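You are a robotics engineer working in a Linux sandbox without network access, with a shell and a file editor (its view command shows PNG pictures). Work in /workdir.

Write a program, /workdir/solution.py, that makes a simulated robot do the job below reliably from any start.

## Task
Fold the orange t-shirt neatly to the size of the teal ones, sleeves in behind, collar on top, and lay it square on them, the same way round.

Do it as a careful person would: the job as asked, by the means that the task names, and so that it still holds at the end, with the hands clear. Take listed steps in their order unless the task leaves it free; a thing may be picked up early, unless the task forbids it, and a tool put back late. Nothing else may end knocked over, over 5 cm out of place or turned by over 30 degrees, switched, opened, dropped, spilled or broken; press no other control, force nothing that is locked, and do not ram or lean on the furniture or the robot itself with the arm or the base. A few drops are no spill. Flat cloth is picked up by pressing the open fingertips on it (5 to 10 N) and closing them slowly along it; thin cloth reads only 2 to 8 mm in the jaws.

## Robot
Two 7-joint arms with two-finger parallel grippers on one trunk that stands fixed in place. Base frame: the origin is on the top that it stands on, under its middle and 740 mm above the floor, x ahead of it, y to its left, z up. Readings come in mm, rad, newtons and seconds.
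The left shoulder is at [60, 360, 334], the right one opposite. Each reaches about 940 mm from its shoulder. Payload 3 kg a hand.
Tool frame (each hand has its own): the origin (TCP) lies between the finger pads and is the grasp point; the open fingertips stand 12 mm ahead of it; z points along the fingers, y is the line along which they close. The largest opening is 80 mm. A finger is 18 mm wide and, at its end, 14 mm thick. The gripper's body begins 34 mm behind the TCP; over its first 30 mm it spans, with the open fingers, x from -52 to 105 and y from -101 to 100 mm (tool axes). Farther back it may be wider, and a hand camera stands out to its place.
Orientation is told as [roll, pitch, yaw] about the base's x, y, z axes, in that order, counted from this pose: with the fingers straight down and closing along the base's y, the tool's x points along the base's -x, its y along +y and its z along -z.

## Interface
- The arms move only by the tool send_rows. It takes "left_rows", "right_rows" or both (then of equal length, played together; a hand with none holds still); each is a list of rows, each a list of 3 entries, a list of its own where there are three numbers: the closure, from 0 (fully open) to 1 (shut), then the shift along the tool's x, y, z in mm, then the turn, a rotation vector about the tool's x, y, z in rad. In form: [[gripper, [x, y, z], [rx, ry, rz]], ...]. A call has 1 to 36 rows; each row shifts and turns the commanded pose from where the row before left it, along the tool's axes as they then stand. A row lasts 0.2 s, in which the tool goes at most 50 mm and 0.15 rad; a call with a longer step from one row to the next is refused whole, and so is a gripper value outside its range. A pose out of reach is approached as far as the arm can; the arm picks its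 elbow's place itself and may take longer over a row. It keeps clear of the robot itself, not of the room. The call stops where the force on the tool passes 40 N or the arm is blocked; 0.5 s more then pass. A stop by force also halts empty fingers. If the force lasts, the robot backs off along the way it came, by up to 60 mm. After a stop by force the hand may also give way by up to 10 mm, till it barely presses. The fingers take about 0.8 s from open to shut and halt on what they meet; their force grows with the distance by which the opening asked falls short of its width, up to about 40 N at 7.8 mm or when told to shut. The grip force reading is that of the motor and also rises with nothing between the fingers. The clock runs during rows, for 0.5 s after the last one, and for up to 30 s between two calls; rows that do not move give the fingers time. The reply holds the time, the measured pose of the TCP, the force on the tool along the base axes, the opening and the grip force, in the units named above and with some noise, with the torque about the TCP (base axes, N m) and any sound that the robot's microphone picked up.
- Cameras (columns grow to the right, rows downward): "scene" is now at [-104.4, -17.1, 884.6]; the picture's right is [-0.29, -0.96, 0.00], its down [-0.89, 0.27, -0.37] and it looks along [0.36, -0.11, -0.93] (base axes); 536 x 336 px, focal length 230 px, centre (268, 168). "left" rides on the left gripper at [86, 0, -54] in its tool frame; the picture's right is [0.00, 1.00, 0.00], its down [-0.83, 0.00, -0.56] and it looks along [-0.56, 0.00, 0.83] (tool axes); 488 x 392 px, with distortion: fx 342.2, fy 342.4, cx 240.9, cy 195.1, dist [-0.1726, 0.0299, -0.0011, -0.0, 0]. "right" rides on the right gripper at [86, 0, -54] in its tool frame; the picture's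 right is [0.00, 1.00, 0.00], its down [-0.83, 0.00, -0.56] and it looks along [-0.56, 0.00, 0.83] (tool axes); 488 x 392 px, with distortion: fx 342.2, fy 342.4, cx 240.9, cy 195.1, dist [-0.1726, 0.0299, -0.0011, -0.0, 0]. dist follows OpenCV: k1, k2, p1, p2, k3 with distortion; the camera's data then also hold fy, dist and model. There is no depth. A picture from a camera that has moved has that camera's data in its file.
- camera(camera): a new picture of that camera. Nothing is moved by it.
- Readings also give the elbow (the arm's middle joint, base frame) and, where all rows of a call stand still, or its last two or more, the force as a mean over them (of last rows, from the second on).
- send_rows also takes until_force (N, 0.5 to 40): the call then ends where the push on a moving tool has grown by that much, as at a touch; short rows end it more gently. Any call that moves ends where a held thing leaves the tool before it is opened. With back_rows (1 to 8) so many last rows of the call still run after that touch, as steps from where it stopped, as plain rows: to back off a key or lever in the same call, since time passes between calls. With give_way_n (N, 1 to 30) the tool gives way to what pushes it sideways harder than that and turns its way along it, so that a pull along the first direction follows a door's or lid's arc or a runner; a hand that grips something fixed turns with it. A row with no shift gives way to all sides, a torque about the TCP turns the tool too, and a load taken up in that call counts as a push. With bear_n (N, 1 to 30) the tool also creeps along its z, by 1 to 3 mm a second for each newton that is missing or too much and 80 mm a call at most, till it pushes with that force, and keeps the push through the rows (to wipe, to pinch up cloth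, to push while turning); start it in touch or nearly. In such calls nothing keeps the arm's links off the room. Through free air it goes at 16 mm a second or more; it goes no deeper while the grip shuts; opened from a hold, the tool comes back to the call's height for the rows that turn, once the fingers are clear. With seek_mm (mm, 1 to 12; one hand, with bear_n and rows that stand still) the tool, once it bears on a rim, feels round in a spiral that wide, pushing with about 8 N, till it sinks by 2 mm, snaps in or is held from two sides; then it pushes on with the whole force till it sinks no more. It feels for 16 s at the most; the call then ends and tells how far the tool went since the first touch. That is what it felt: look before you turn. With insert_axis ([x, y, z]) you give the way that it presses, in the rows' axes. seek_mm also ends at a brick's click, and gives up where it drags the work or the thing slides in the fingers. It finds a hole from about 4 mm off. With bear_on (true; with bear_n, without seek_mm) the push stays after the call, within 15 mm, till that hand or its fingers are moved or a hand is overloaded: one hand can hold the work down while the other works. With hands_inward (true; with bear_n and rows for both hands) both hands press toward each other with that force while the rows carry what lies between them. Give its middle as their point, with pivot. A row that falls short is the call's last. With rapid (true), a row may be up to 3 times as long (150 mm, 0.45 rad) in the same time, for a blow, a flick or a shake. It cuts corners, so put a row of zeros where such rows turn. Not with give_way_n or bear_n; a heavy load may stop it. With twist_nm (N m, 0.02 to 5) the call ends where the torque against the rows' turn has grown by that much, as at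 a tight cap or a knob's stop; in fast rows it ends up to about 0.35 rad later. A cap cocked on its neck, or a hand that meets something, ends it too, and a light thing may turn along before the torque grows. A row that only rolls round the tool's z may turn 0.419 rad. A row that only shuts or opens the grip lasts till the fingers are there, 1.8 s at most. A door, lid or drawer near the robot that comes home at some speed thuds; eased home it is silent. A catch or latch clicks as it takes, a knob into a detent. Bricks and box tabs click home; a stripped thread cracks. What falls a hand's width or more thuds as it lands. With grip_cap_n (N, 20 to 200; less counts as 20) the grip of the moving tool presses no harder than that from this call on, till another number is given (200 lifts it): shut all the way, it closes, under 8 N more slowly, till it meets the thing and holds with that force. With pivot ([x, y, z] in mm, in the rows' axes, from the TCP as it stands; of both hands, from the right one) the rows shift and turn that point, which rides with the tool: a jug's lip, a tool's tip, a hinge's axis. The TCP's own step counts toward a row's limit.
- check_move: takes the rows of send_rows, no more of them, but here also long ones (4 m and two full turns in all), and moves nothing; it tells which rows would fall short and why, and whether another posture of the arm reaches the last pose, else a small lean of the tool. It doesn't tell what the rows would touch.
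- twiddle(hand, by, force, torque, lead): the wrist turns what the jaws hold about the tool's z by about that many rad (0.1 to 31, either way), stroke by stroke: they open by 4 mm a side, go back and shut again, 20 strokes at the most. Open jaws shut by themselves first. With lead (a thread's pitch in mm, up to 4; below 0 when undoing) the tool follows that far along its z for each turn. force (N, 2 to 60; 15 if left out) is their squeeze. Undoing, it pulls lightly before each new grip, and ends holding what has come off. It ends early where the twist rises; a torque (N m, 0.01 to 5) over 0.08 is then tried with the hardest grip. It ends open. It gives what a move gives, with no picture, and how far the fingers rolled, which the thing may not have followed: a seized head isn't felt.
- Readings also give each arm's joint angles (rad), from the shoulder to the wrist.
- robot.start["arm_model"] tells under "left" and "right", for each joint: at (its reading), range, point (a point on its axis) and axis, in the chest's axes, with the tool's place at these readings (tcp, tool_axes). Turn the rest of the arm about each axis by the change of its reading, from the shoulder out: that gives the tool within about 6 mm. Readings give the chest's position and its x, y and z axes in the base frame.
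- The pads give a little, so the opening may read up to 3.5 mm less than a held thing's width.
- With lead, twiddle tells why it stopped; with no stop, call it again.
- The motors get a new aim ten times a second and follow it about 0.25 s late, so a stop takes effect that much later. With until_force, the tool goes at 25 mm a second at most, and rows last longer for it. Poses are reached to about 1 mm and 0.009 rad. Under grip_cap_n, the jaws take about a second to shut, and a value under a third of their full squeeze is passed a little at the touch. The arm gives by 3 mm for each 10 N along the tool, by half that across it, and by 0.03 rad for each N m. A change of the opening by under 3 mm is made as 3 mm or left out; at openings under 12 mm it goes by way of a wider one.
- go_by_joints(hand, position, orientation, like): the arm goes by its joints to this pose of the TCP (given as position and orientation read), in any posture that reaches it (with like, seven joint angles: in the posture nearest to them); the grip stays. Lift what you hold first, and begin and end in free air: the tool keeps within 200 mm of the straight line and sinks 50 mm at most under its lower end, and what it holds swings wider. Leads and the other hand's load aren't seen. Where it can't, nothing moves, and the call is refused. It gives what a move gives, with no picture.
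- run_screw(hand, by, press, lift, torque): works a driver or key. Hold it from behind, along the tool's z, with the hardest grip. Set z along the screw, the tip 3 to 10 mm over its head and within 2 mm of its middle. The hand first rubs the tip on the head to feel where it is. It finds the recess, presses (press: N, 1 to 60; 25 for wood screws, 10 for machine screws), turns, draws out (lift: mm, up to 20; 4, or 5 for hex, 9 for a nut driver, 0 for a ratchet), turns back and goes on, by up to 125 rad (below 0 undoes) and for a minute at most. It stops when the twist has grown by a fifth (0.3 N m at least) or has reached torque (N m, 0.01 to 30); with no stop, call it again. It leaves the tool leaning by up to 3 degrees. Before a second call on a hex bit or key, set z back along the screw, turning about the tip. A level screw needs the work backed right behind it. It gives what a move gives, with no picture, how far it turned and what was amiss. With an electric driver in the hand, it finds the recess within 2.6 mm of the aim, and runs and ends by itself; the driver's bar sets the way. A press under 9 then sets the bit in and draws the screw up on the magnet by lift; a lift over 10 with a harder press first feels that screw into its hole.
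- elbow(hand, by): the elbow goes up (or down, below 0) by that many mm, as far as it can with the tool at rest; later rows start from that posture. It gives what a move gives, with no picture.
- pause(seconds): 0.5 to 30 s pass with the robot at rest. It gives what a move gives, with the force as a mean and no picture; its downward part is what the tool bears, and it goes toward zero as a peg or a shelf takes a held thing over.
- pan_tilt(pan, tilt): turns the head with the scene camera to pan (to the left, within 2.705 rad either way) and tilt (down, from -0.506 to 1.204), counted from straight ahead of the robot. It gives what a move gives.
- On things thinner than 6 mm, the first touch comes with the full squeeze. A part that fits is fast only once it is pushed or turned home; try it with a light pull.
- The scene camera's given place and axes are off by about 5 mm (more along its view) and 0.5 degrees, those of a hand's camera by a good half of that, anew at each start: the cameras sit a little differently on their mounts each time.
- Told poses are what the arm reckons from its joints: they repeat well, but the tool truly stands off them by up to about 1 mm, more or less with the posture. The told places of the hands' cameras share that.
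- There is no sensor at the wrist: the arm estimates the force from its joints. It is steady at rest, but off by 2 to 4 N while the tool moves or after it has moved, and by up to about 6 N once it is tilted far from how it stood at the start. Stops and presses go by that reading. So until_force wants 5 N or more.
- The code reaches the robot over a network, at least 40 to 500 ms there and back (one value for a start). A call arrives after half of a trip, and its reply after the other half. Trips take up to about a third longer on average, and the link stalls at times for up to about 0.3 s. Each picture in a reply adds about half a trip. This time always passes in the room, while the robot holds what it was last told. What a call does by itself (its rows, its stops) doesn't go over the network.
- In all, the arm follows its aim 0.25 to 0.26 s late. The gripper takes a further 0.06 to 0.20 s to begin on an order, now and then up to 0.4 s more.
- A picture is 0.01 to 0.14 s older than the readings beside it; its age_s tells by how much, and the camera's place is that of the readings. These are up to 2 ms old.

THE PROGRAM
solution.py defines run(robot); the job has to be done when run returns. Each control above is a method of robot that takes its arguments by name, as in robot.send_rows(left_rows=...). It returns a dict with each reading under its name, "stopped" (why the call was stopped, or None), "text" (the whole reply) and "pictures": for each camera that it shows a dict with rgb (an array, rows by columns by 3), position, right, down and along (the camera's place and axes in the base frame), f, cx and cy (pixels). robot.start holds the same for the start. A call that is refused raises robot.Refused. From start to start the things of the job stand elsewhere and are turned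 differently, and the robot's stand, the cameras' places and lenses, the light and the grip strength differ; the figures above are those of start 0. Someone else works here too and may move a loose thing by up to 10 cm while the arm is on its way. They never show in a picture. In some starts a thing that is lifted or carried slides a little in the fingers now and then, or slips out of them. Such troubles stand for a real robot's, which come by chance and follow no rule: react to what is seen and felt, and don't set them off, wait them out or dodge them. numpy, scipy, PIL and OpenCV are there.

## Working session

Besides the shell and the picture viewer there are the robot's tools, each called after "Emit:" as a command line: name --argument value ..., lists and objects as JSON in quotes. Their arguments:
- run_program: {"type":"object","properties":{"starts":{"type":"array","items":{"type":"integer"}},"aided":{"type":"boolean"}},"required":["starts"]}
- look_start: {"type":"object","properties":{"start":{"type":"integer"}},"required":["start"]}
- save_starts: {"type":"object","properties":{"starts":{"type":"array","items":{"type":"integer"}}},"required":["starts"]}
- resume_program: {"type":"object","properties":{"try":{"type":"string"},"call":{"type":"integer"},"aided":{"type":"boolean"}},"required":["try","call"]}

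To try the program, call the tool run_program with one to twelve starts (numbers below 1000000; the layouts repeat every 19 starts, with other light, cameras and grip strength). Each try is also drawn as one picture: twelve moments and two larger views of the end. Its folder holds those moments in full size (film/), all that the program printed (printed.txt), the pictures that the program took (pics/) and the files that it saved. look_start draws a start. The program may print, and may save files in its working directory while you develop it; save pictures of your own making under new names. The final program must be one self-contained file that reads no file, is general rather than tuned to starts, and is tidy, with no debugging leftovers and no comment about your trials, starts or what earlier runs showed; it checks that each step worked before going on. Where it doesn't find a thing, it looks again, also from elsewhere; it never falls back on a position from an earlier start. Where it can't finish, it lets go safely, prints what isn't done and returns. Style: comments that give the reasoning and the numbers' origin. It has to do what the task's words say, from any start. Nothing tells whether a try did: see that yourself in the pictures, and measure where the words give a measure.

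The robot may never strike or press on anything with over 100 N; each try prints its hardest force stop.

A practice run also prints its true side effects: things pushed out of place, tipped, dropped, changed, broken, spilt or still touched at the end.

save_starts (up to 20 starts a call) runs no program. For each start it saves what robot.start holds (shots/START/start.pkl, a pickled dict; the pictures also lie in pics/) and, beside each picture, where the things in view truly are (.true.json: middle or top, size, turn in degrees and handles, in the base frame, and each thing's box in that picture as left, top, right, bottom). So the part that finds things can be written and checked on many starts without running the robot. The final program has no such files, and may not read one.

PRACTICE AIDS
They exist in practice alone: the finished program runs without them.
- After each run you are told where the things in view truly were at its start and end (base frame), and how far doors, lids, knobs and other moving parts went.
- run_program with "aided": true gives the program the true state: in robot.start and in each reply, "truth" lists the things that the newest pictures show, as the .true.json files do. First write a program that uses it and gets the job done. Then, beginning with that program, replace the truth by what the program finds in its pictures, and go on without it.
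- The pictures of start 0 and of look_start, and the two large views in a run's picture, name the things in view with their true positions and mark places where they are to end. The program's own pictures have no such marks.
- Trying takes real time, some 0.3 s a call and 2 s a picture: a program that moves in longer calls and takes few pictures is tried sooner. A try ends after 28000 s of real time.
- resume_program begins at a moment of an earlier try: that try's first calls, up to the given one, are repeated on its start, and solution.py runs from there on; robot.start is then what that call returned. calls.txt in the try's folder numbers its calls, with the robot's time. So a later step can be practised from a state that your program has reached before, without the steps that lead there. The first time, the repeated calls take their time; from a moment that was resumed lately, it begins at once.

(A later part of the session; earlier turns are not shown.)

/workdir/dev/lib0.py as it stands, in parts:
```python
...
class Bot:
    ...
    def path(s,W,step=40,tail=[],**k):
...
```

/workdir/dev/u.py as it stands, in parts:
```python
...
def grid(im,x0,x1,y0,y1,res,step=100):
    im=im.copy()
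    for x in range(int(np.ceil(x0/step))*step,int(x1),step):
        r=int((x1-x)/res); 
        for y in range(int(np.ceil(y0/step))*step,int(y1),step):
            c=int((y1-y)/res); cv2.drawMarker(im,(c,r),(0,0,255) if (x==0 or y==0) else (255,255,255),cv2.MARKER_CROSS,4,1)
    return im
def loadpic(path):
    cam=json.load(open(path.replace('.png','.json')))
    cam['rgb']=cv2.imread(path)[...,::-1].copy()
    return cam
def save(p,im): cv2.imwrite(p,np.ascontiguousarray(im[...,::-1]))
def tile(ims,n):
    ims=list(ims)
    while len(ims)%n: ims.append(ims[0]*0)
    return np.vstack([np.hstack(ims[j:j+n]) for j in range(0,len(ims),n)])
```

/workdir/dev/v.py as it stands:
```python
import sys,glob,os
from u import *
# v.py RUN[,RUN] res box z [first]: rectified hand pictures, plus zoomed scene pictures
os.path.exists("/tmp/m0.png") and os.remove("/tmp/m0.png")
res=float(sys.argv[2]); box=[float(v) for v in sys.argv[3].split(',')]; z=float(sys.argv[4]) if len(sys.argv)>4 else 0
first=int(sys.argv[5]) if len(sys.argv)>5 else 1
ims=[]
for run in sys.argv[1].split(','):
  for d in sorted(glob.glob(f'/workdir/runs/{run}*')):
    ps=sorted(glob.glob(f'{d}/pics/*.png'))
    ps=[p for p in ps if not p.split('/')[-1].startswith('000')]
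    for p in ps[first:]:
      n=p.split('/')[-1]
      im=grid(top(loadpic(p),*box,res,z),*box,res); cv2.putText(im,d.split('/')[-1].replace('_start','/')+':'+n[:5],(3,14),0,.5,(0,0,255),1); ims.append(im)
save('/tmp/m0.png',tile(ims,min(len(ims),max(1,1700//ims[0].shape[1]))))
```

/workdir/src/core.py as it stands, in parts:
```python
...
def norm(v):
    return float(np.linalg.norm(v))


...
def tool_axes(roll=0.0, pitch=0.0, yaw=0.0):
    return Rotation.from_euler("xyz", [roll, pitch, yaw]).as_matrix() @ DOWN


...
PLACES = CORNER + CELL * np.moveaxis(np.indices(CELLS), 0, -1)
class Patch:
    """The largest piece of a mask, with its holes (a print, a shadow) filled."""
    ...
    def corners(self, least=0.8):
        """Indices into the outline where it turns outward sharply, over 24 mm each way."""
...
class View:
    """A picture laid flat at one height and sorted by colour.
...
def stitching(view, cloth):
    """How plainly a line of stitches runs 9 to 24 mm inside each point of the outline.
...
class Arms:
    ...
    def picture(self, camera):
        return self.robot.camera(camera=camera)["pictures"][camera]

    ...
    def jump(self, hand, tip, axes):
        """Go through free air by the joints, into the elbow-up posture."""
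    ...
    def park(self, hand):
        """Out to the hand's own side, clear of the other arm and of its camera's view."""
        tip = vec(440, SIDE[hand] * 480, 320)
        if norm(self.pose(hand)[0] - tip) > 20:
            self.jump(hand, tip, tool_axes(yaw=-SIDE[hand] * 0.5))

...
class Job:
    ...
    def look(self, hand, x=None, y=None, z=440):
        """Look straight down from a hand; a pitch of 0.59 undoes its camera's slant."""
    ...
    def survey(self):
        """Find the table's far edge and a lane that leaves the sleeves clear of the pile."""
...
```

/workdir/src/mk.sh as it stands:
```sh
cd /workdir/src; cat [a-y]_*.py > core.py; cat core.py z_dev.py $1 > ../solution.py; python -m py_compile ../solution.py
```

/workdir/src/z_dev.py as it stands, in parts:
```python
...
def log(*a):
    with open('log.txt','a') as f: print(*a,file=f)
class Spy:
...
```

Emit:
run_program --starts '[0,1,6,10,14,16]' --aided true

```text
start 0: the program ran to its end; ended at 29 s after 16 calls; force stops 0; side effects: kite tee is still touched; picture: runs/041_start0/film.png
truly, at the start (base frame, mm): orange t-shirt middle [232.0, -69.0, 22.0], its own corners (two of the hem, then the upper outer ends) [[279.0, -39.0, 3.0], [229.0, -75.0, 2.0], [191.0, -12.0, 1.0], [291.0, -177.0, 2.0]], the middle of its top edge [191.0, -110.0, 2.0], 22% lying open
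truly, at the end (base frame, mm): orange t-shirt middle [330.0, -172.0, 25.0], its own corners (two of the hem, then the upper outer ends) [[339.0, -364.0, 2.0], [365.0, -281.0, 2.0], [352.0, 17.0, 19.0], [308.0, -155.0, 1.0]], the middle of its top edge [292.0, -75.0, 3.0], 30% lying open

start 1: the program ran to its end; ended at 27 s after 15 calls; force stops 0; side effects: kite tee is still touched; picture: runs/041_start1/film.png
truly, at the start (base frame, mm): orange t-shirt middle [226.0, 44.0, 22.0], its own corners (two of the hem, then the upper outer ends) [[281.0, 49.0, 3.0], [220.0, 40.0, 2.0], [216.0, 114.0, 1.0], [228.0, -79.0, 2.0]], the middle of its top edge [171.0, 27.0, 2.0], 22% lying open; folded teal t-shirt middle [289.0, 472.0, 31.0], turned 93.0 degrees; folded teal t-shirt middle [278.0, 466.0, 10.0], turned 91.0 degrees
truly, at the end (base frame, mm): orange t-shirt middle [329.0, -102.0, 21.0], its own corners (two of the hem, then the upper outer ends) [[342.0, -276.0, 5.0], [354.0, -250.0, 1.0], [385.0, -17.0, 1.0], [305.0, -81.0, 1.0]], the middle of its top edge [295.0, 17.0, 3.0], 30% lying open

start 6: the program ran to its end; ended at 29 s after 16 calls; force stops 0; side effects: kite tee is still touched; picture: runs/041_start6/film.png
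truly, at the start (base frame, mm): orange t-shirt middle [199.0, 16.0, 22.0], its own corners (two of the hem, then the upper outer ends) [[239.0, 54.0, 3.0], [197.0, 9.0, 2.0], [148.0, 64.0, 1.0], [278.0, -79.0, 2.0]], the middle of its top edge [167.0, -32.0, 2.0], 22% lying open; folded teal t-shirt middle [290.0, 408.0, 31.0], turned 101.0 degrees; folded teal t-shirt middle [279.0, 396.0, 10.0], turned 98.0 degrees
truly, at the end (base frame, mm): orange t-shirt middle [319.0, -106.0, 20.0], its own corners (two of the hem, then the upper outer ends) [[332.0, -276.0, 2.0], [363.0, -232.0, 1.0], [332.0, 67.0, 1.0], [279.0, -80.0, 1.0]], the middle of its top edge [261.0, 35.0, 2.0], 35% lying open

start 10: the program ran to its end; ended at 39 s after 21 calls; force stops 0; side effects: kite tee is still touched; picture: runs/041_start10/film.png
truly, at the start (base frame, mm): orange t-shirt middle [193.0, 124.0, 22.0], its own corners (two of the hem, then the upper outer ends) [[230.0, 165.0, 3.0], [192.0, 117.0, 2.0], [138.0, 167.0, 1.0], [280.0, 37.0, 1.0]], the middle of its top edge [166.0, 73.0, 2.0], 21% lying open; folded teal t-shirt middle [274.0, 495.0, 31.0], turned 87.0 degrees; folded teal t-shirt middle [264.0, 495.0, 10.0], turned 84.0 degrees
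truly, at the end (base frame, mm): orange t-shirt middle [363.0, 68.0, 84.0], its own corners (two of the hem, then the upper outer ends) [[359.0, -36.0, 5.0], [338.0, 164.0, 107.0], [395.0, 172.0, 122.0], [367.0, -118.0, 9.0]], the middle of its top edge [318.0, 99.0, 2.0], 21% lying open; folded teal t-shirt middle [274.0, 495.0, 31.0], turned 87.0 degrees; folded teal t-shirt middle [264.0, 495.0, 10.0], turned 84.0 degrees

start 14: the program ran to its end; ended at 28 s after 13 calls; force stops 0; side effects: kite tee is still touched; picture: runs/041_start14/film.png
truly, at the start (base frame, mm): orange t-shirt middle [107.0, 114.0, 22.0], its own corners (two of the hem, then the upper outer ends) [[154.0, 144.0, 3.0], [104.0, 108.0, 2.0], [66.0, 171.0, 1.0], [166.0, 6.0, 2.0]], the middle of its top edge [66.0, 73.0, 2.0], 22% lying open; folded teal t-shirt middle [71.0, 583.0, 10.0], turned 68.0 degrees
truly, at the end (base frame, mm): orange t-shirt middle [269.0, 63.0, 278.0], its own corners (two of the hem, then the upper outer ends) [[193.0, 64.0, 315.0], [255.0, 86.0, 129.0], [332.0, 28.0, 71.0], [313.0, 43.0, 325.0]], the middle of its top edge [196.0, 60.0, 203.0], 12% lying open

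start 16: the program ran to its end; ended at 25 s after 16 calls; force stops 0; side effects: kite tee is still touched; picture: runs/041_start16/film.png
truly, at the start (base frame, mm): orange t-shirt middle [223.0, 33.0, 22.0], its own corners (two of the hem, then the upper outer ends) [[260.0, 74.0, 3.0], [222.0, 26.0, 2.0], [168.0, 76.0, 1.0], [310.0, -55.0, 2.0]], the middle of its top edge [196.0, -18.0, 2.0], 22% lying open; folded teal t-shirt middle [281.0, 409.0, 31.0], turned 108.0 degrees; folded teal t-shirt middle [272.0, 398.0, 10.0], turned 105.0 degrees
truly, at the end (base frame, mm): orange t-shirt middle [343.0, -142.0, 20.0], its own corners (two of the hem, then the upper outer ends) [[410.0, -158.0, 2.0], [356.0, 14.0, 3.0], [288.0, -67.0, 1.0], [338.0, -301.0, 53.0]], the middle of its top edge [369.0, -60.0, 4.0], 30% lying open
```

```bash
cd /workdir/dev; cat > lg.sh <<'E'
for d in /workdir/runs/$1*; do echo "== $d"; grep -v '^jump' $d/log.txt | sed 's/q\[[^]]*\]//g; s/  */ /g' | cut -c1-${2:-170} | tail -${3:-1000}; done
E
sh lg.sh 041 200 9; python v.py 041 2.4 -20,560,-400,300 0 0
```

```text
== /workdir/runs/041_start0
send t=12.4 r=19 r [321 -44 15] F-0 g35.9 u85 
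send t=13.8 r=36 r [320 -43 4] F11 g35.9 u92 
send t=15.6 r=57 r [320 -43 5] F9 g4.6 u92 
send t=23.5 r=129 r [ 338 -314 115] F-0 g3.5 u-88 
send t=24.7 r=138 r [ 339 -366 60] F-0 g3.5 u-8 
== cuffs
pic left [[339, -364, 2], [365, -281, 2], [352, 17, 19], [308, -155, 1]] [292.0, -75.0, 3.0] 0.3 72.0
TROUBLE no second sleeve shows
pic scene [[339, -364, 2], [365, -281, 2], [352, 17, 19], [308, -155, 1]] [292.0, -75.0, 3.0] 0.3 72.0
== /workdir/runs/041_start1
pic right [[281, 49, 3], [220, 40, 2], [216, 114, 1], [228, -79, 2]] [171.0, 27.0, 2.0] 0.22 65.0
send t=11.6 r=20 r [318 32 14] F-0 g35.9 u64 
send t=13.0 r=36 r [319 32 5] F9 g35.9 u70 
send t=14.8 r=60 r [318 33 5] F11 g4.1 u70 
send t=22.9 r=131 r [ 339 -300 60] F-0 g3.7 u-8 
== cuffs
pic left [[342, -276, 5], [354, -250, 1], [385, -17, 1], [305, -81, 1]] [295.0, 17.0, 3.0] 0.3 72.0
TROUBLE no second sleeve shows
pic scene [[342, -276, 5], [354, -250, 1], [385, -17, 1], [305, -81, 1]] [295.0, 17.0, 3.0] 0.3 72.0
== /workdir/runs/041_start10
send t=25.0 r=179 r [ 340 -300 60] F-1 g1.9 u-8 
== cuffs
pic left [[374, -222, 1], [341, -39, 1], [245, -7, 1], [364, -261, 1]] [376.0, -42.0, 2.0] 0.26 65.0
send t=32.3 r=223 l [338 -19 15] F3 g35.6 u69 
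send t=33.6 r=231 l [339 -21 10] F21 g35.1 u75 
send t=35.9 r=248 l [340 -23 10] F20 g5.2 u74 
send t=38.3 r=268 l [380 127 229] F-2 g5.0 u-85 r [ 381 -223 247] F1 g0.0 u-137 stopped in row 9 (right hand): the held thing left the tool; the commanded pose is now the
TROUBLE stopped in row 9 (right hand): the held thing left the tool; the commanded pose is now the measured one
pic scene [[359, -36, 5], [342, 158, 106], [399, 163, 121], [367, -118, 9]] [318.0, 99.0, 2.0] 0.21 245.0
== /workdir/runs/041_start14
pic scene [[154, 144, 3], [104, 108, 2], [66, 171, 1], [166, 6, 2]] [66.0, 73.0, 2.0] 0.22 65.0
edge 396.0 True 0.0
pic right [[154, 144, 3], [104, 108, 2], [66, 171, 1], [166, 6, 2]] [66.0, 73.0, 2.0] 0.22 65.0
send t=13.6 r=23 r [167 20 14] F1 g35.6 u21 
send t=15.0 r=43 r [167 21 8] F20 g35.2 u27 
send t=20.8 r=108 r [167 25 8] F17 g4.4 u24 
send t=27.6 r=189 r [275 60 483] F0 g1.2 u283 right hand out of reach, approached as far as the arm can: row 20 (row 20: joint 2, 7 at its end (1 is at the shoulder); short by 18.0 mm and 0.105 rad)
TROUBLE a hand fell short of its goal
pic scene [[194, 45, 317], [244, 81, 130], [333, 60, 70], [317, 58, 325]] [204.0, 32.0, 204.0] 0.11 491.0
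== /workdir/runs/041_start16
send t=10.4 r=18 r [303 -44 14] F2 g36.4 u74 
send t=11.7 r=35 r [303 -43 8] F24 g36.4 u82 
send t=13.2 r=57 r [303 -41 9] F23 g2.9 u79 
send t=21.1 r=125 r [ 339 -274 87] F0 g2.5 u-42 
send t=22.0 r=131 r [ 340 -300 60] F0 g2.5 u-7 
== cuffs
pic left [[410, -158, 2], [356, 14, 3], [288, -67, 1], [338, -301, 53]] [369.0, -60.0, 4.0] 0.3 66.0
TROUBLE no second sleeve shows
pic scene [[410, -158, 2], [356, 14, 3], [288, -67, 1], [338, -301, 53]] [369.0, -60.0, 4.0] 0.3 66.0
== /workdir/runs/041_start6
send t=9.8 r=18 r [277 59 14] F1 g35.8 u51 
send t=11.0 r=31 r [278 59 4] F12 g36.2 u56 
send t=16.6 r=98 r [278 59 4] F11 g7.7 u55 
send t=24.5 r=169 r [ 331 -195 170] F0 g3.5 u-96 
send t=26.0 r=182 r [ 340 -300 60] F-0 g3.2 u-8 
== cuffs
pic left [[332, -276, 2], [363, -232, 1], [332, 67, 1], [279, -80, 1]] [261.0, 35.0, 2.0] 0.35 72.0
TROUBLE no second sleeve shows
pic scene [[332, -276, 2], [363, -232, 1], [332, 67, 1], [279, -80, 1]] [261.0, 35.0, 2.0] 0.35 72.0
```

View /tmp/m0.png

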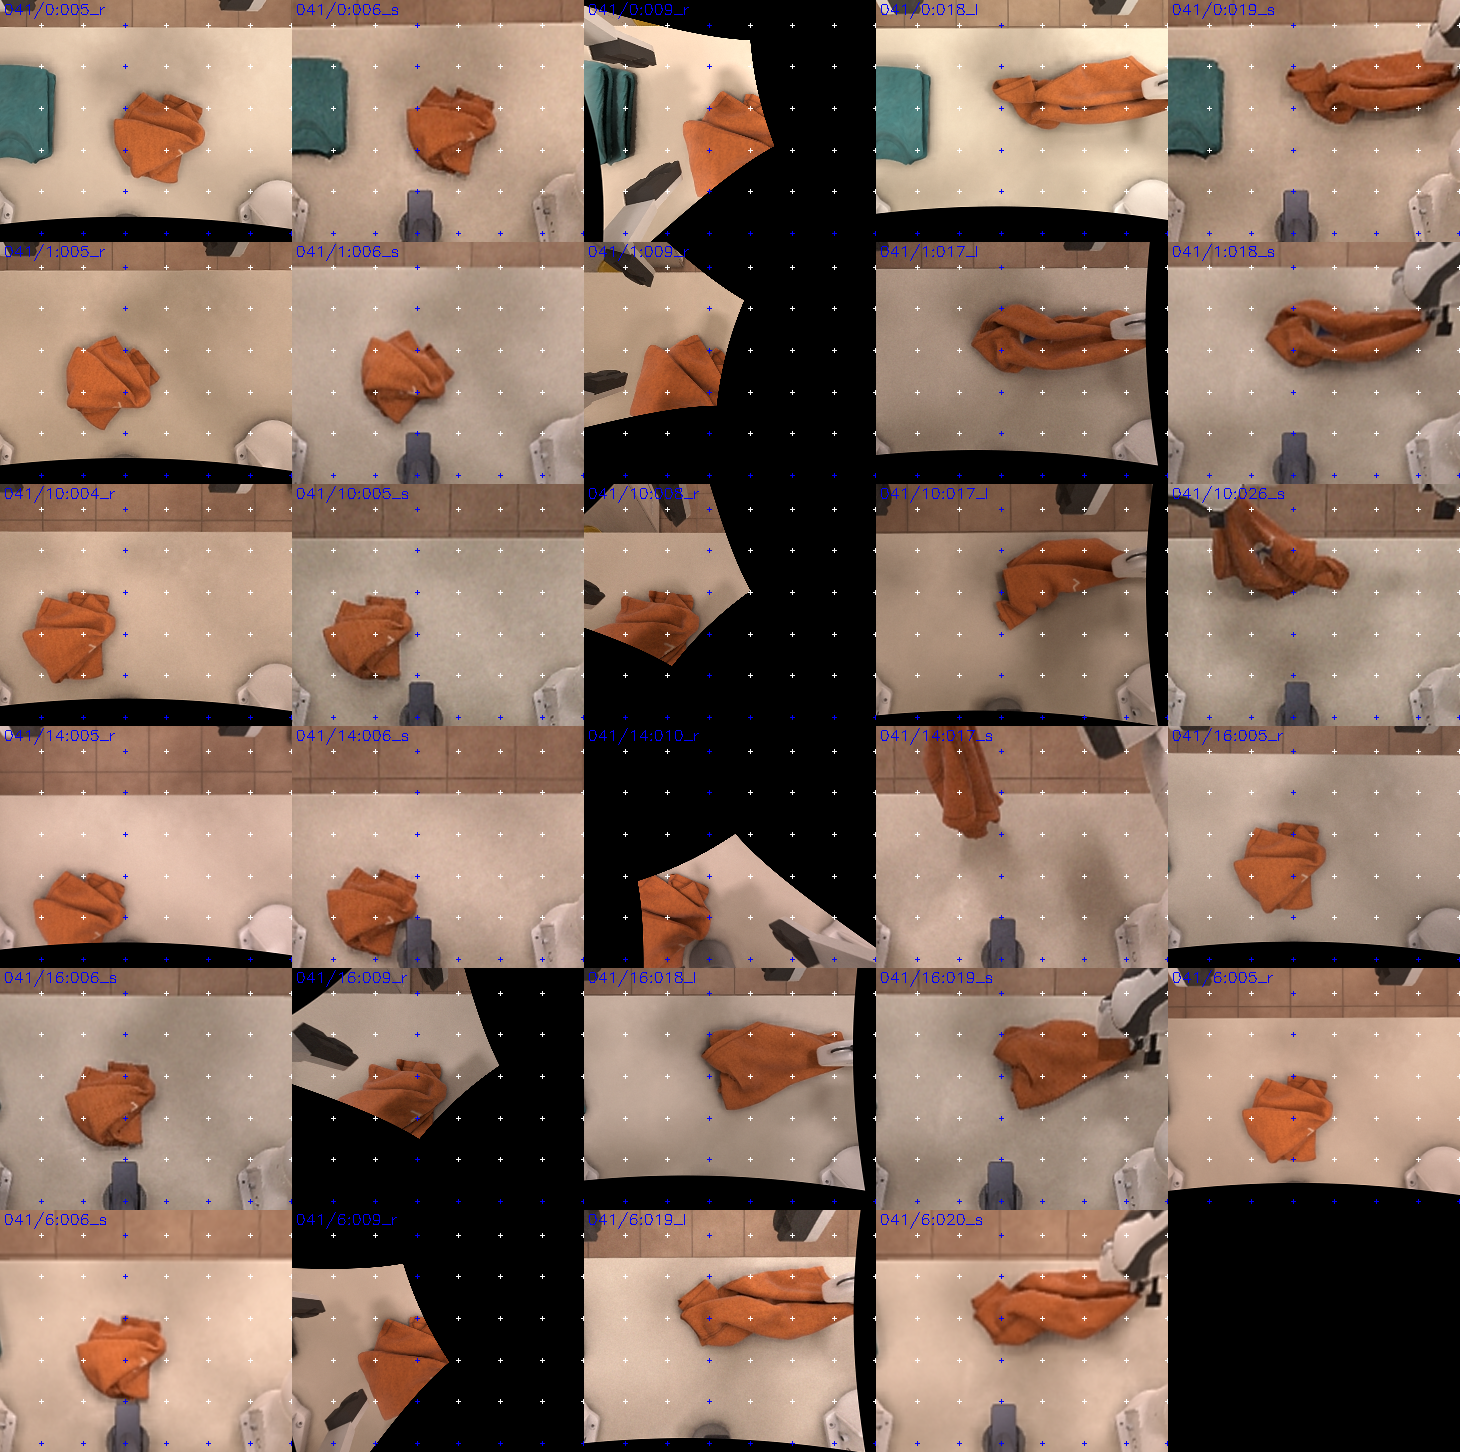

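```bash
cd /workdir/src; cat > t2.py <<'E'
def run(robot):
    j=Job(Spy(robot)); a=j.arms
    view=j.survey(); log('edge',j.edge,j.free_edge,j.lane)
    cloth=Patch(view.orange&(PLACES[...,0]>-60)&(PLACES[...,0]<j.edge))
    j.look('right',max(cloth.middle[0]+105,300),cloth.middle[1],380)
    a.park('right')
    for p,R in (((430,420,400),tool_axes(pitch=.7)),((330,640,380),tool_axes(pitch=.7,yaw=.6))):
        a.jump('left',p,R); a.picture('left')
E
sh mk.sh t2.py
```

```text
(no output)
```

Emit:
run_program --starts '[0,1,2,3,4,5,6,7,8,9]' --aided true

```text
start 0: the program ran to its end; ended at 18 s after 12 calls; force stops 0; side effects: none; picture: runs/042_start0/film.png
truly, at the start (base frame, mm): orange t-shirt middle [232.0, -69.0, 22.0], its own corners (two of the hem, then the upper outer ends) [[279.0, -39.0, 3.0], [229.0, -75.0, 2.0], [191.0, -12.0, 1.0], [291.0, -177.0, 2.0]], the middle of its top edge [191.0, -110.0, 2.0], 22% lying open
truly, at the end (base frame, mm): orange t-shirt middle [232.0, -69.0, 22.0], its own corners (two of the hem, then the upper outer ends) [[279.0, -39.0, 3.0], [229.0, -75.0, 2.0], [191.0, -12.0, 1.0], [291.0, -177.0, 2.0]], the middle of its top edge [191.0, -110.0, 2.0], 22% lying open

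start 1: the program ran to its end; ended at 17 s after 12 calls; force stops 0; side effects: none; picture: runs/042_start1/film.png
truly, at the start (base frame, mm): orange t-shirt middle [226.0, 44.0, 22.0], its own corners (two of the hem, then the upper outer ends) [[281.0, 49.0, 3.0], [220.0, 40.0, 2.0], [216.0, 114.0, 1.0], [228.0, -79.0, 2.0]], the middle of its top edge [171.0, 27.0, 2.0], 22% lying open; folded teal t-shirt middle [289.0, 472.0, 31.0], turned 93.0 degrees; folded teal t-shirt middle [278.0, 466.0, 10.0], turned 91.0 degrees
truly, at the end (base frame, mm): orange t-shirt middle [226.0, 44.0, 22.0], its own corners (two of the hem, then the upper outer ends) [[281.0, 49.0, 3.0], [220.0, 40.0, 2.0], [216.0, 114.0, 1.0], [228.0, -79.0, 2.0]], the middle of its top edge [171.0, 27.0, 2.0], 22% lying open; folded teal t-shirt middle [289.0, 472.0, 31.0], turned 93.0 degrees; folded teal t-shirt middle [278.0, 466.0, 10.0], turned 91.0 degrees

start 2: the program ran to its end; ended at 15 s after 12 calls; force stops 0; side effects: none; picture: runs/042_start2/film.png
truly, at the start (base frame, mm): orange t-shirt middle [295.0, 92.0, 22.0], its own corners (two of the hem, then the upper outer ends) [[345.0, 116.0, 3.0], [291.0, 86.0, 2.0], [262.0, 154.0, 1.0], [341.0, -22.0, 2.0]], the middle of its top edge [250.0, 57.0, 2.0], 22% lying open; folded teal t-shirt middle [292.0, 431.0, 31.0], turned 91.0 degrees; folded teal t-shirt middle [282.0, 426.0, 10.0], turned 89.0 degrees
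truly, at the end (base frame, mm): orange t-shirt middle [295.0, 92.0, 22.0], its own corners (two of the hem, then the upper outer ends) [[345.0, 116.0, 3.0], [291.0, 86.0, 2.0], [262.0, 154.0, 1.0], [341.0, -22.0, 2.0]], the middle of its top edge [250.0, 57.0, 2.0], 22% lying open; folded teal t-shirt middle [292.0, 431.0, 31.0], turned 91.0 degrees; folded teal t-shirt middle [282.0, 426.0, 10.0], turned 89.0 degrees

start 3: the program ran to its end; ended at 19 s after 12 calls; force stops 0; side effects: none; picture: runs/042_start3/film.png
truly, at the start (base frame, mm): orange t-shirt middle [256.0, -8.0, 22.0], its own corners (two of the hem, then the upper outer ends) [[302.0, 23.0, 3.0], [253.0, -15.0, 2.0], [213.0, 48.0, 1.0], [318.0, -114.0, 2.0]], the middle of its top edge [216.0, -50.0, 2.0], 22% lying open; folded teal t-shirt middle [282.0, 493.0, 31.0], turned 60.0 degrees; folded teal t-shirt middle [273.0, 490.0, 10.0], turned 57.0 degrees
truly, at the end (base frame, mm): orange t-shirt middle [256.0, -8.0, 22.0], its own corners (two of the hem, then the upper outer ends) [[302.0, 23.0, 3.0], [253.0, -15.0, 2.0], [213.0, 48.0, 1.0], [318.0, -114.0, 2.0]], the middle of its top edge [216.0, -50.0, 2.0], 22% lying open; folded teal t-shirt middle [282.0, 493.0, 31.0], turned 60.0 degrees; folded teal t-shirt middle [273.0, 490.0, 10.0], turned 57.0 degrees

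start 4: the program ran to its end; ended at 14 s after 12 calls; force stops 0; side effects: none; picture: runs/042_start4/film.png
truly, at the start (base frame, mm): orange t-shirt middle [150.0, 89.0, 22.0], its own corners (two of the hem, then the upper outer ends) [[96.0, 76.0, 3.0], [155.0, 94.0, 2.0], [170.0, 22.0, 1.0], [129.0, 210.0, 2.0]], the middle of its top edge [201.0, 114.0, 2.0], 22% lying open; nail brush middle [560.0, 510.0, 17.0], turned -78.0 degrees; bar of soap middle [535.0, 640.0, 15.0], turned -20.0 degrees
truly, at the end (base frame, mm): orange t-shirt middle [150.0, 89.0, 22.0], its own corners (two of the hem, then the upper outer ends) [[96.0, 76.0, 3.0], [155.0, 94.0, 2.0], [170.0, 22.0, 1.0], [129.0, 210.0, 2.0]], the middle of its top edge [201.0, 114.0, 2.0], 22% lying open; lid middle [530.0, -480.0, 114.0], turned -86.0 degrees; laundry pod tub middle [530.0, -480.0, 58.0], turned -86.0 degrees; soap box middle [550.0, -300.0, 17.0], turned -99.0 degrees; bar of soap middle [535.0, 640.0, 15.0], turned -20.0 degrees

start 5: the program ran to its end; ended at 19 s after 12 calls; force stops 0; side effects: none; picture: runs/042_start5/film.png
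truly, at the start (base frame, mm): orange t-shirt middle [210.0, 5.0, 22.0], its own corners (two of the hem, then the upper outer ends) [[263.0, 24.0, 3.0], [206.0, 0.0, 2.0], [184.0, 70.0, 1.0], [243.0, -113.0, 2.0]], the middle of its top edge [161.0, -25.0, 2.0], 22% lying open
truly, at the end (base frame, mm): orange t-shirt middle [210.0, 5.0, 22.0], its own corners (two of the hem, then the upper outer ends) [[263.0, 24.0, 3.0], [206.0, 0.0, 2.0], [184.0, 70.0, 1.0], [243.0, -113.0, 2.0]], the middle of its top edge [161.0, -25.0, 2.0], 22% lying open

start 6: the program ran to its end; ended at 14 s after 12 calls; force stops 0; side effects: none; picture: runs/042_start6/film.png
truly, at the start (base frame, mm): orange t-shirt middle [199.0, 16.0, 22.0], its own corners (two of the hem, then the upper outer ends) [[239.0, 54.0, 3.0], [197.0, 9.0, 2.0], [148.0, 64.0, 1.0], [278.0, -79.0, 2.0]], the middle of its top edge [167.0, -32.0, 2.0], 22% lying open; folded teal t-shirt middle [290.0, 408.0, 31.0], turned 101.0 degrees; folded teal t-shirt middle [279.0, 396.0, 10.0], turned 98.0 degrees
truly, at the end (base frame, mm): orange t-shirt middle [199.0, 16.0, 22.0], its own corners (two of the hem, then the upper outer ends) [[239.0, 54.0, 3.0], [197.0, 9.0, 2.0], [148.0, 64.0, 1.0], [278.0, -79.0, 2.0]], the middle of its top edge [167.0, -32.0, 2.0], 22% lying open; folded teal t-shirt middle [290.0, 408.0, 31.0], turned 101.0 degrees

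start 7: the program ran to its end; ended at 17 s after 12 calls; force stops 0; side effects: none; picture: runs/042_start7/film.png
truly, at the start (base frame, mm): orange t-shirt middle [132.0, 84.0, 22.0], its own corners (two of the hem, then the upper outer ends) [[185.0, 100.0, 3.0], [127.0, 79.0, 2.0], [108.0, 150.0, 1.0], [159.0, -36.0, 2.0]], the middle of its top edge [81.0, 56.0, 2.0], 22% lying open; folded teal t-shirt middle [135.0, 570.0, 31.0], turned 62.0 degrees
truly, at the end (base frame, mm): orange t-shirt middle [132.0, 84.0, 22.0], its own corners (two of the hem, then the upper outer ends) [[185.0, 100.0, 3.0], [127.0, 79.0, 2.0], [108.0, 150.0, 1.0], [159.0, -36.0, 2.0]], the middle of its top edge [81.0, 56.0, 2.0], 22% lying open; folded teal t-shirt middle [135.0, 570.0, 31.0], turned 62.0 degrees; folded teal t-shirt middle [126.0, 566.0, 10.0], turned 60.0 degrees

start 8: the program ran to its end; ended at 13 s after 12 calls; force stops 0; side effects: none; picture: runs/042_start8/film.png
truly, at the start (base frame, mm): orange t-shirt middle [316.0, 21.0, 22.0], its own corners (two of the hem, then the upper outer ends) [[367.0, 43.0, 3.0], [311.0, 16.0, 2.0], [285.0, 84.0, 1.0], [356.0, -95.0, 2.0]], the middle of its top edge [269.0, -12.0, 2.0], 22% lying open; folded teal t-shirt middle [276.0, 472.0, 31.0], turned 82.0 degrees; folded teal t-shirt middle [267.0, 476.0, 10.0], turned 79.0 degrees
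truly, at the end (base frame, mm): orange t-shirt middle [316.0, 21.0, 22.0], its own corners (two of the hem, then the upper outer ends) [[367.0, 43.0, 3.0], [311.0, 16.0, 2.0], [285.0, 84.0, 1.0], [356.0, -95.0, 2.0]], the middle of its top edge [269.0, -12.0, 2.0], 22% lying open; folded teal t-shirt middle [276.0, 472.0, 31.0], turned 82.0 degrees; folded teal t-shirt middle [267.0, 476.0, 10.0], turned 79.0 degrees

start 9: the program ran to its end; ended at 17 s after 12 calls; force stops 0; side effects: none; picture: runs/042_start9/film.png
truly, at the start (base frame, mm): orange t-shirt middle [269.0, 4.0, 22.0], its own corners (two of the hem, then the upper outer ends) [[325.0, 5.0, 3.0], [263.0, 0.0, 2.0], [264.0, 74.0, 1.0], [264.0, -119.0, 2.0]], the middle of its top edge [213.0, -10.0, 2.0], 21% lying open; folded teal t-shirt middle [312.0, 253.0, 31.0], turned 89.0 degrees; folded teal t-shirt middle [302.0, 251.0, 10.0], turned 86.0 degrees
truly, at the end (base frame, mm): orange t-shirt middle [269.0, 4.0, 22.0], its own corners (two of the hem, then the upper outer ends) [[325.0, 5.0, 3.0], [263.0, 0.0, 2.0], [264.0, 74.0, 1.0], [264.0, -119.0, 2.0]], the middle of its top edge [213.0, -10.0, 2.0], 21% lying open
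```

Emit:
run_program --starts '[10,11,12,13,14,15,16,17,18]' --aided true

```text
start 10: the program ran to its end; ended at 16 s after 12 calls; force stops 0; side effects: none; picture: runs/043_start10/film.png
truly, at the start (base frame, mm): orange t-shirt middle [193.0, 124.0, 22.0], its own corners (two of the hem, then the upper outer ends) [[230.0, 165.0, 3.0], [192.0, 117.0, 2.0], [138.0, 167.0, 1.0], [280.0, 37.0, 1.0]], the middle of its top edge [166.0, 73.0, 2.0], 21% lying open; folded teal t-shirt middle [274.0, 495.0, 31.0], turned 87.0 degrees; folded teal t-shirt middle [264.0, 495.0, 10.0], turned 84.0 degrees
truly, at the end (base frame, mm): orange t-shirt middle [193.0, 124.0, 22.0], its own corners (two of the hem, then the upper outer ends) [[230.0, 165.0, 3.0], [192.0, 117.0, 2.0], [138.0, 167.0, 1.0], [280.0, 37.0, 1.0]], the middle of its top edge [166.0, 73.0, 2.0], 21% lying open; folded teal t-shirt middle [274.0, 495.0, 31.0], turned 87.0 degrees; folded teal t-shirt middle [264.0, 495.0, 10.0], turned 84.0 degrees

start 11: the program ran to its end; ended at 18 s after 12 calls; force stops 0; side effects: none; picture: runs/043_start11/film.png
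truly, at the start (base frame, mm): orange t-shirt middle [271.0, 30.0, 22.0], its own corners (two of the hem, then the upper outer ends) [[321.0, 54.0, 3.0], [267.0, 24.0, 2.0], [237.0, 91.0, 1.0], [317.0, -84.0, 2.0]], the middle of its top edge [226.0, -6.0, 2.0], 22% lying open; folded teal t-shirt middle [306.0, 483.0, 31.0], turned 102.0 degrees; folded teal t-shirt middle [296.0, 471.0, 10.0], turned 100.0 degrees
truly, at the end (base frame, mm): orange t-shirt middle [271.0, 30.0, 22.0], its own corners (two of the hem, then the upper outer ends) [[321.0, 54.0, 3.0], [267.0, 24.0, 2.0], [237.0, 91.0, 1.0], [317.0, -84.0, 2.0]], the middle of its top edge [226.0, -6.0, 2.0], 22% lying open; folded teal t-shirt middle [306.0, 483.0, 31.0], turned 102.0 degrees; folded teal t-shirt middle [296.0, 471.0, 10.0], turned 100.0 degrees

start 12: the program ran to its end; ended at 19 s after 12 calls; force stops 0; side effects: none; picture: runs/043_start12/film.png
truly, at the start (base frame, mm): orange t-shirt middle [198.0, -156.0, 22.0], its own corners (two of the hem, then the upper outer ends) [[245.0, -126.0, 3.0], [195.0, -162.0, 2.0], [157.0, -99.0, 1.0], [257.0, -264.0, 2.0]], the middle of its top edge [157.0, -197.0, 2.0], 22% lying open
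truly, at the end (base frame, mm): orange t-shirt middle [198.0, -156.0, 22.0], its own corners (two of the hem, then the upper outer ends) [[245.0, -126.0, 3.0], [195.0, -162.0, 2.0], [157.0, -99.0, 1.0], [257.0, -264.0, 2.0]], the middle of its top edge [157.0, -197.0, 2.0], 22% lying open

start 13: the program ran to its end; ended at 15 s after 12 calls; force stops 0; side effects: none; picture: runs/043_start13/film.png
truly, at the start (base frame, mm): orange t-shirt middle [288.0, 42.0, 22.0], its own corners (two of the hem, then the upper outer ends) [[326.0, 82.0, 3.0], [286.0, 35.0, 2.0], [234.0, 87.0, 1.0], [371.0, -49.0, 2.0]], the middle of its top edge [258.0, -8.0, 2.0], 22% lying open; folded teal t-shirt middle [300.0, 484.0, 31.0], turned 68.0 degrees; folded teal t-shirt middle [290.0, 480.0, 10.0], turned 66.0 degrees
truly, at the end (base frame, mm): orange t-shirt middle [288.0, 42.0, 22.0], its own corners (two of the hem, then the upper outer ends) [[326.0, 82.0, 3.0], [286.0, 35.0, 2.0], [234.0, 87.0, 1.0], [371.0, -49.0, 2.0]], the middle of its top edge [258.0, -8.0, 2.0], 22% lying open; folded teal t-shirt middle [300.0, 484.0, 31.0], turned 68.0 degrees; folded teal t-shirt middle [290.0, 480.0, 10.0], turned 66.0 degrees

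start 14: the program ran to its end; ended at 17 s after 12 calls; force stops 0; side effects: none; picture: runs/043_start14/film.png
truly, at the start (base frame, mm): orange t-shirt middle [107.0, 114.0, 22.0], its own corners (two of the hem, then the upper outer ends) [[154.0, 144.0, 3.0], [104.0, 108.0, 2.0], [66.0, 171.0, 1.0], [166.0, 6.0, 2.0]], the middle of its top edge [66.0, 73.0, 2.0], 22% lying open; folded teal t-shirt middle [71.0, 583.0, 10.0], turned 68.0 degrees
truly, at the end (base frame, mm): orange t-shirt middle [107.0, 114.0, 22.0], its own corners (two of the hem, then the upper outer ends) [[154.0, 144.0, 3.0], [104.0, 108.0, 2.0], [66.0, 171.0, 1.0], [166.0, 6.0, 2.0]], the middle of its top edge [66.0, 73.0, 2.0], 22% lying open; folded teal t-shirt middle [81.0, 586.0, 31.0], turned 71.0 degrees

start 15: the program ran to its end; ended at 18 s after 12 calls; force stops 0; side effects: none; picture: runs/043_start15/film.png
truly, at the start (base frame, mm): orange t-shirt middle [202.0, 158.0, 22.0], its own corners (two of the hem, then the upper outer ends) [[257.0, 167.0, 3.0], [197.0, 154.0, 2.0], [187.0, 227.0, 1.0], [213.0, 36.0, 2.0]], the middle of its top edge [148.0, 137.0, 2.0], 22% lying open; folded teal t-shirt middle [167.0, 544.0, 31.0], turned 82.0 degrees; folded teal t-shirt middle [157.0, 548.0, 10.0], turned 80.0 degrees
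truly, at the end (base frame, mm): orange t-shirt middle [202.0, 158.0, 22.0], its own corners (two of the hem, then the upper outer ends) [[257.0, 167.0, 3.0], [197.0, 154.0, 2.0], [187.0, 227.0, 1.0], [213.0, 36.0, 2.0]], the middle of its top edge [148.0, 137.0, 2.0], 22% lying open; folded teal t-shirt middle [167.0, 544.0, 31.0], turned 82.0 degrees

start 16: the program ran to its end; ended at 15 s after 12 calls; force stops 0; side effects: none; picture: runs/043_start16/film.png
truly, at the start (base frame, mm): orange t-shirt middle [223.0, 33.0, 22.0], its own corners (two of the hem, then the upper outer ends) [[260.0, 74.0, 3.0], [222.0, 26.0, 2.0], [168.0, 76.0, 1.0], [310.0, -55.0, 2.0]], the middle of its top edge [196.0, -18.0, 2.0], 22% lying open; folded teal t-shirt middle [281.0, 409.0, 31.0], turned 108.0 degrees; folded teal t-shirt middle [272.0, 398.0, 10.0], turned 105.0 degrees
truly, at the end (base frame, mm): orange t-shirt middle [223.0, 33.0, 22.0], its own corners (two of the hem, then the upper outer ends) [[260.0, 74.0, 3.0], [222.0, 26.0, 2.0], [168.0, 76.0, 1.0], [310.0, -55.0, 2.0]], the middle of its top edge [196.0, -18.0, 2.0], 22% lying open; folded teal t-shirt middle [281.0, 409.0, 31.0], turned 108.0 degrees

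start 17: the program ran to its end; ended at 15 s after 12 calls; force stops 0; side effects: none; picture: runs/043_start17/film.png
truly, at the start (base frame, mm): orange t-shirt middle [272.0, 190.0, 22.0], its own corners (two of the hem, then the upper outer ends) [[325.0, 208.0, 3.0], [268.0, 185.0, 2.0], [247.0, 256.0, 1.0], [303.0, 71.0, 2.0]], the middle of its top edge [223.0, 161.0, 2.0], 22% lying open; folded teal t-shirt middle [242.0, 575.0, 31.0], turned 89.0 degrees; folded teal t-shirt middle [232.0, 573.0, 10.0], turned 87.0 degrees
truly, at the end (base frame, mm): orange t-shirt middle [272.0, 190.0, 22.0], its own corners (two of the hem, then the upper outer ends) [[325.0, 208.0, 3.0], [268.0, 185.0, 2.0], [247.0, 256.0, 1.0], [303.0, 71.0, 2.0]], the middle of its top edge [223.0, 161.0, 2.0], 22% lying open; folded teal t-shirt middle [242.0, 575.0, 31.0], turned 89.0 degrees; folded teal t-shirt middle [232.0, 573.0, 10.0], turned 87.0 degrees

start 18: the program ran to its end; ended at 15 s after 12 calls; force stops 0; side effects: none; picture: runs/043_start18/film.png
truly, at the start (base frame, mm): orange t-shirt middle [159.0, 45.0, 22.0], its own corners (two of the hem, then the upper outer ends) [[207.0, 73.0, 3.0], [156.0, 39.0, 2.0], [120.0, 103.0, 1.0], [214.0, -65.0, 2.0]], the middle of its top edge [117.0, 5.0, 2.0], 22% lying open; folded teal t-shirt middle [286.0, 403.0, 31.0], turned 92.0 degrees; folded teal t-shirt middle [276.0, 398.0, 10.0], turned 89.0 degrees
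truly, at the end (base frame, mm): orange t-shirt middle [159.0, 45.0, 22.0], its own corners (two of the hem, then the upper outer ends) [[207.0, 73.0, 3.0], [156.0, 39.0, 2.0], [120.0, 103.0, 1.0], [214.0, -65.0, 2.0]], the middle of its top edge [117.0, 5.0, 2.0], 22% lying open; folded teal t-shirt middle [286.0, 403.0, 31.0], turned 92.0 degrees
```

```bash
cd /workdir/src; cat > /tmp/p.py <<'E'
import sys; sys.path[:0]=['/workdir/dev','/workdir/src']
from core import *
import glob,json,u
ims=[];ims2=[]
for i in range(19):
    d=glob.glob(f'/workdir/runs/04[23]_start{i}')[0]
    f=sorted(glob.glob(d+'/pics/*right.png'))[-1]; v=View(u.loadpic(f)); c=Patch(v.orange&(PLACES[...,0]>-60)&(PLACES[...,0]<480))
    tr=[l for l in open(d+'/log.txt') if l.startswith('pic right [[')][0]; cuff=np.array(eval(tr[10:tr.index(']]')+2))[3][:2])
    sm=ndimage.maximum_filter1d(stitching(v,c),29,mode='wrap')
    print(i,int(c.area),*['%s%.0f/%.2f'%('*' if norm(c.outline[k]-cuff)<25 else '',norm(c.outline[k]-c.middle),sm[k]) for k in c.corners()])
    m=c.middle; box=(m[0]-150,m[0]+150,m[1]-150,m[1]+150)
    if i in(1,4,7,14): ims.append(u.top(v.picture,*box,.7,3))
    if i in(0,3,7,14,15,17):
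        for f in sorted(glob.glob(d+'/pics/*left.png'))[1:]: ims2.append(u.grid(u.top(u.loadpic(f),-100,500,130,770,2.2,42),-100,500,130,770,2.2))
a=u.tile(ims,4); b=u.tile(ims2,6); w=max(a.shape[1],b.shape[1])
u.save('/tmp/m0.png',np.vstack([np.pad(x,((0,0),(0,w-x.shape[1]),(0,0))) for x in (a,b)]))
E
python /tmp/p.py
```

```text
  File "/tmp/p.py", line 8
    tr=[l for l in open(d+'/log.txt') if l.startswith('pic right [[')][0]; cuff=np.array(eval(tr[10:tr.index(']]')+2))[3][:2])
                                                                                                                    ^
SyntaxError: closing parenthesis ')' does not match opening parenthesis '['
```

View /tmp/m0.png

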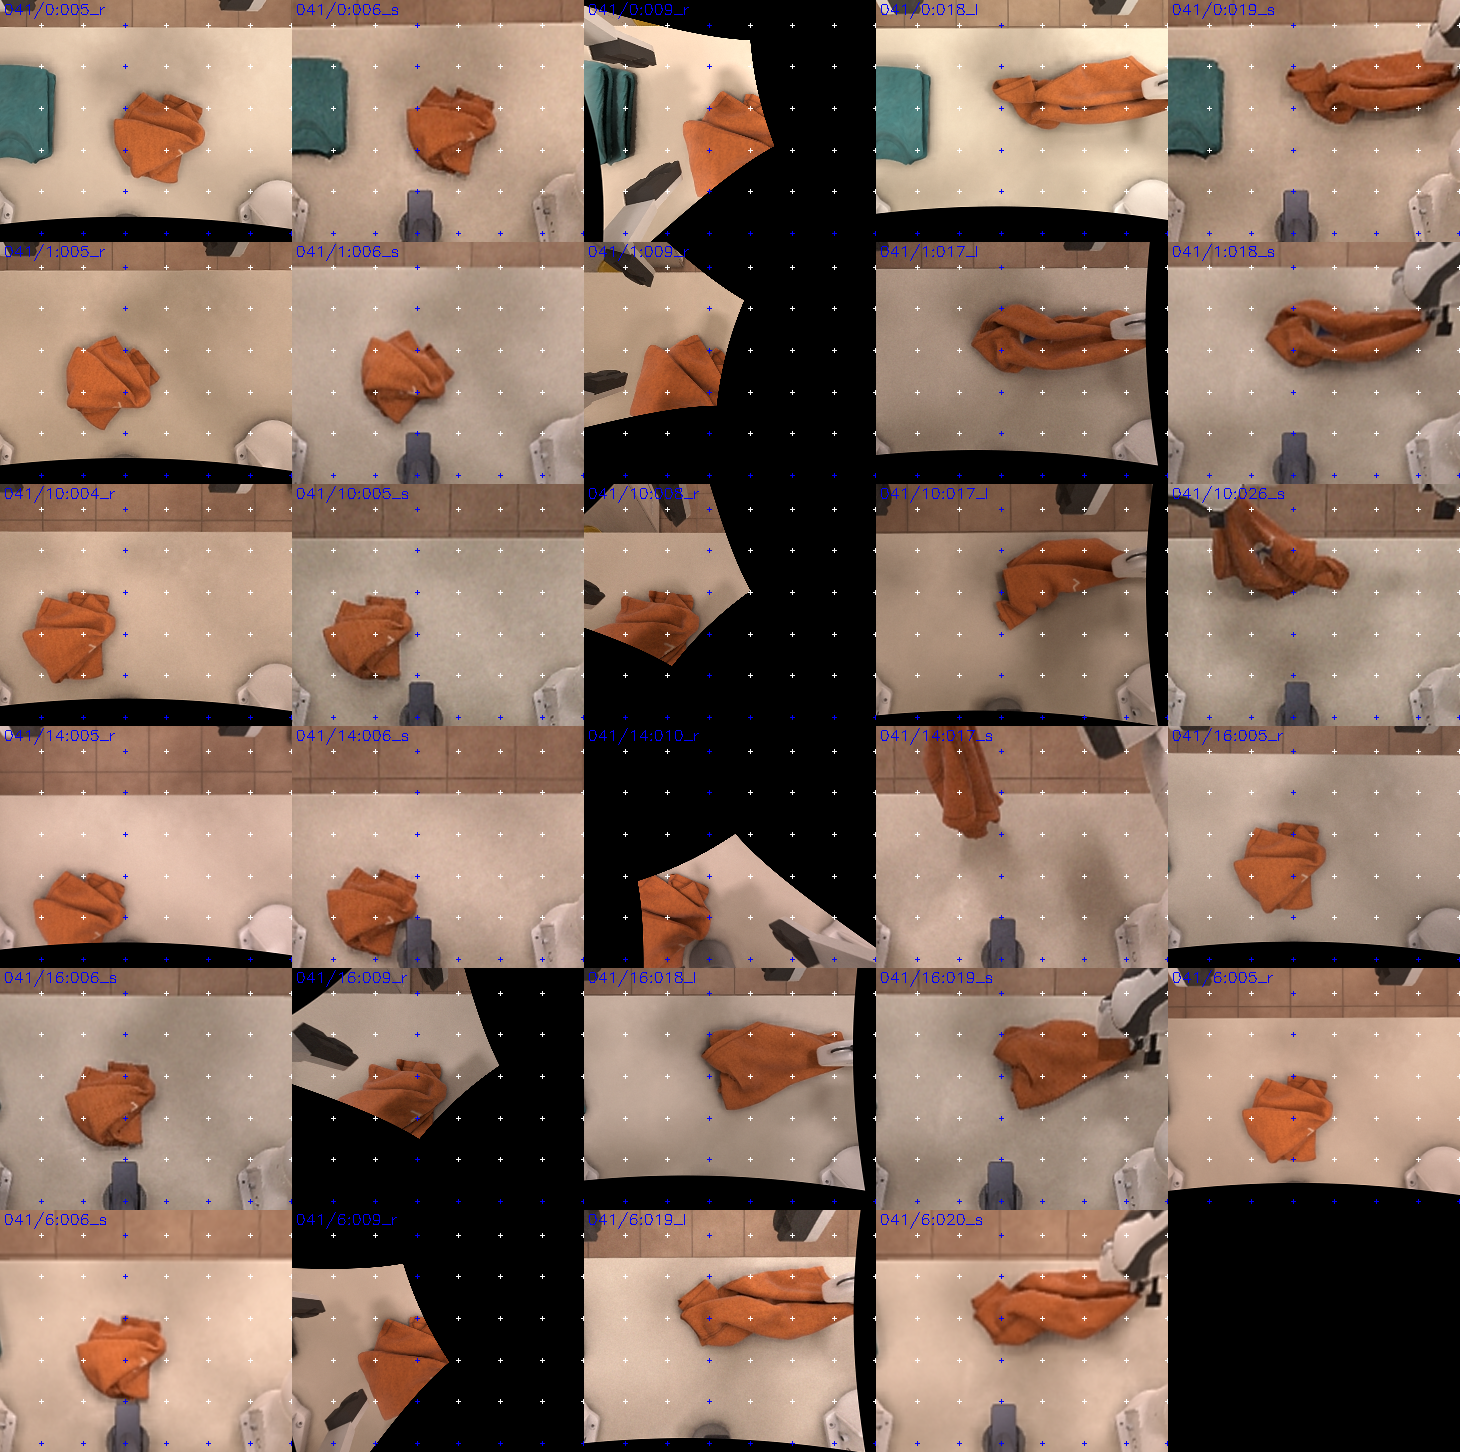

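```bash
cd /workdir/src; sed -i "s/+2))\[3\]/+2])[3]/" /tmp/p.py; rm /tmp/m0.png; python /tmp/p.py
```

```text
0 32260 117/0.02 109/-0.01 *123/0.08 100/0.12 107/0.11 111/0.03 111/0.02
1 31412 109/0.01 *120/0.08 98/0.11 106/0.10 110/0.03 109/0.00 116/0.01
2 31944 117/0.02 109/-0.01 *122/0.06 100/0.09 107/0.10 110/0.02 111/0.01
3 31424 115/0.01 108/-0.01 *120/0.06 99/0.11 106/0.11 110/0.02 110/0.01
4 32256 116/0.01 118/0.01 108/-0.00 *124/0.07 101/0.09 107/0.09
5 31344 108/-0.01 *121/0.07 98/0.10 106/0.11 109/0.03 109/0.00 114/0.01
6 31140 115/0.01 108/-0.01 *120/0.08 98/0.11 106/0.10 109/0.02 109/0.02
7 31604 109/-0.00 *121/0.06 99/0.10 105/0.11 108/0.02 111/0.00 114/0.01
8 31128 116/0.01 108/-0.01 *121/0.06 98/0.09 105/0.11 109/0.02 109/0.01
9 32068 110/-0.02 *122/0.07 100/0.10 107/0.10 110/0.02 110/0.01 117/0.01
10 32672 118/0.01 110/-0.00 *123/0.09 101/0.10 108/0.11 113/0.04 113/0.03
11 31784 116/0.02 109/0.00 *120/0.08 99/0.11 106/0.11 110/0.02 110/0.03
12 31544 116/0.02 109/-0.00 *121/0.05 99/0.08 106/0.10 110/0.02 111/0.02
13 31896 117/0.02 109/0.00 *123/0.07 101/0.11 107/0.10 111/0.03 112/0.03
14 32116 115/0.00 *122/0.06 102/0.09 107/0.10 110/0.02 114/0.00
15 32608 111/-0.01 *123/0.07 101/0.11 108/0.10 112/0.03 111/0.02 118/0.02
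16 32144 117/0.01 110/0.00 *122/0.07 100/0.10 107/0.11 112/0.02 112/0.01
17 32092 *122/0.08 99/0.10 107/0.11 110/0.02 111/0.00 117/0.02
18 31976 116/0.00 108/-0.02 *121/0.07 99/0.09 107/0.10 110/0.02 112/0.00
```

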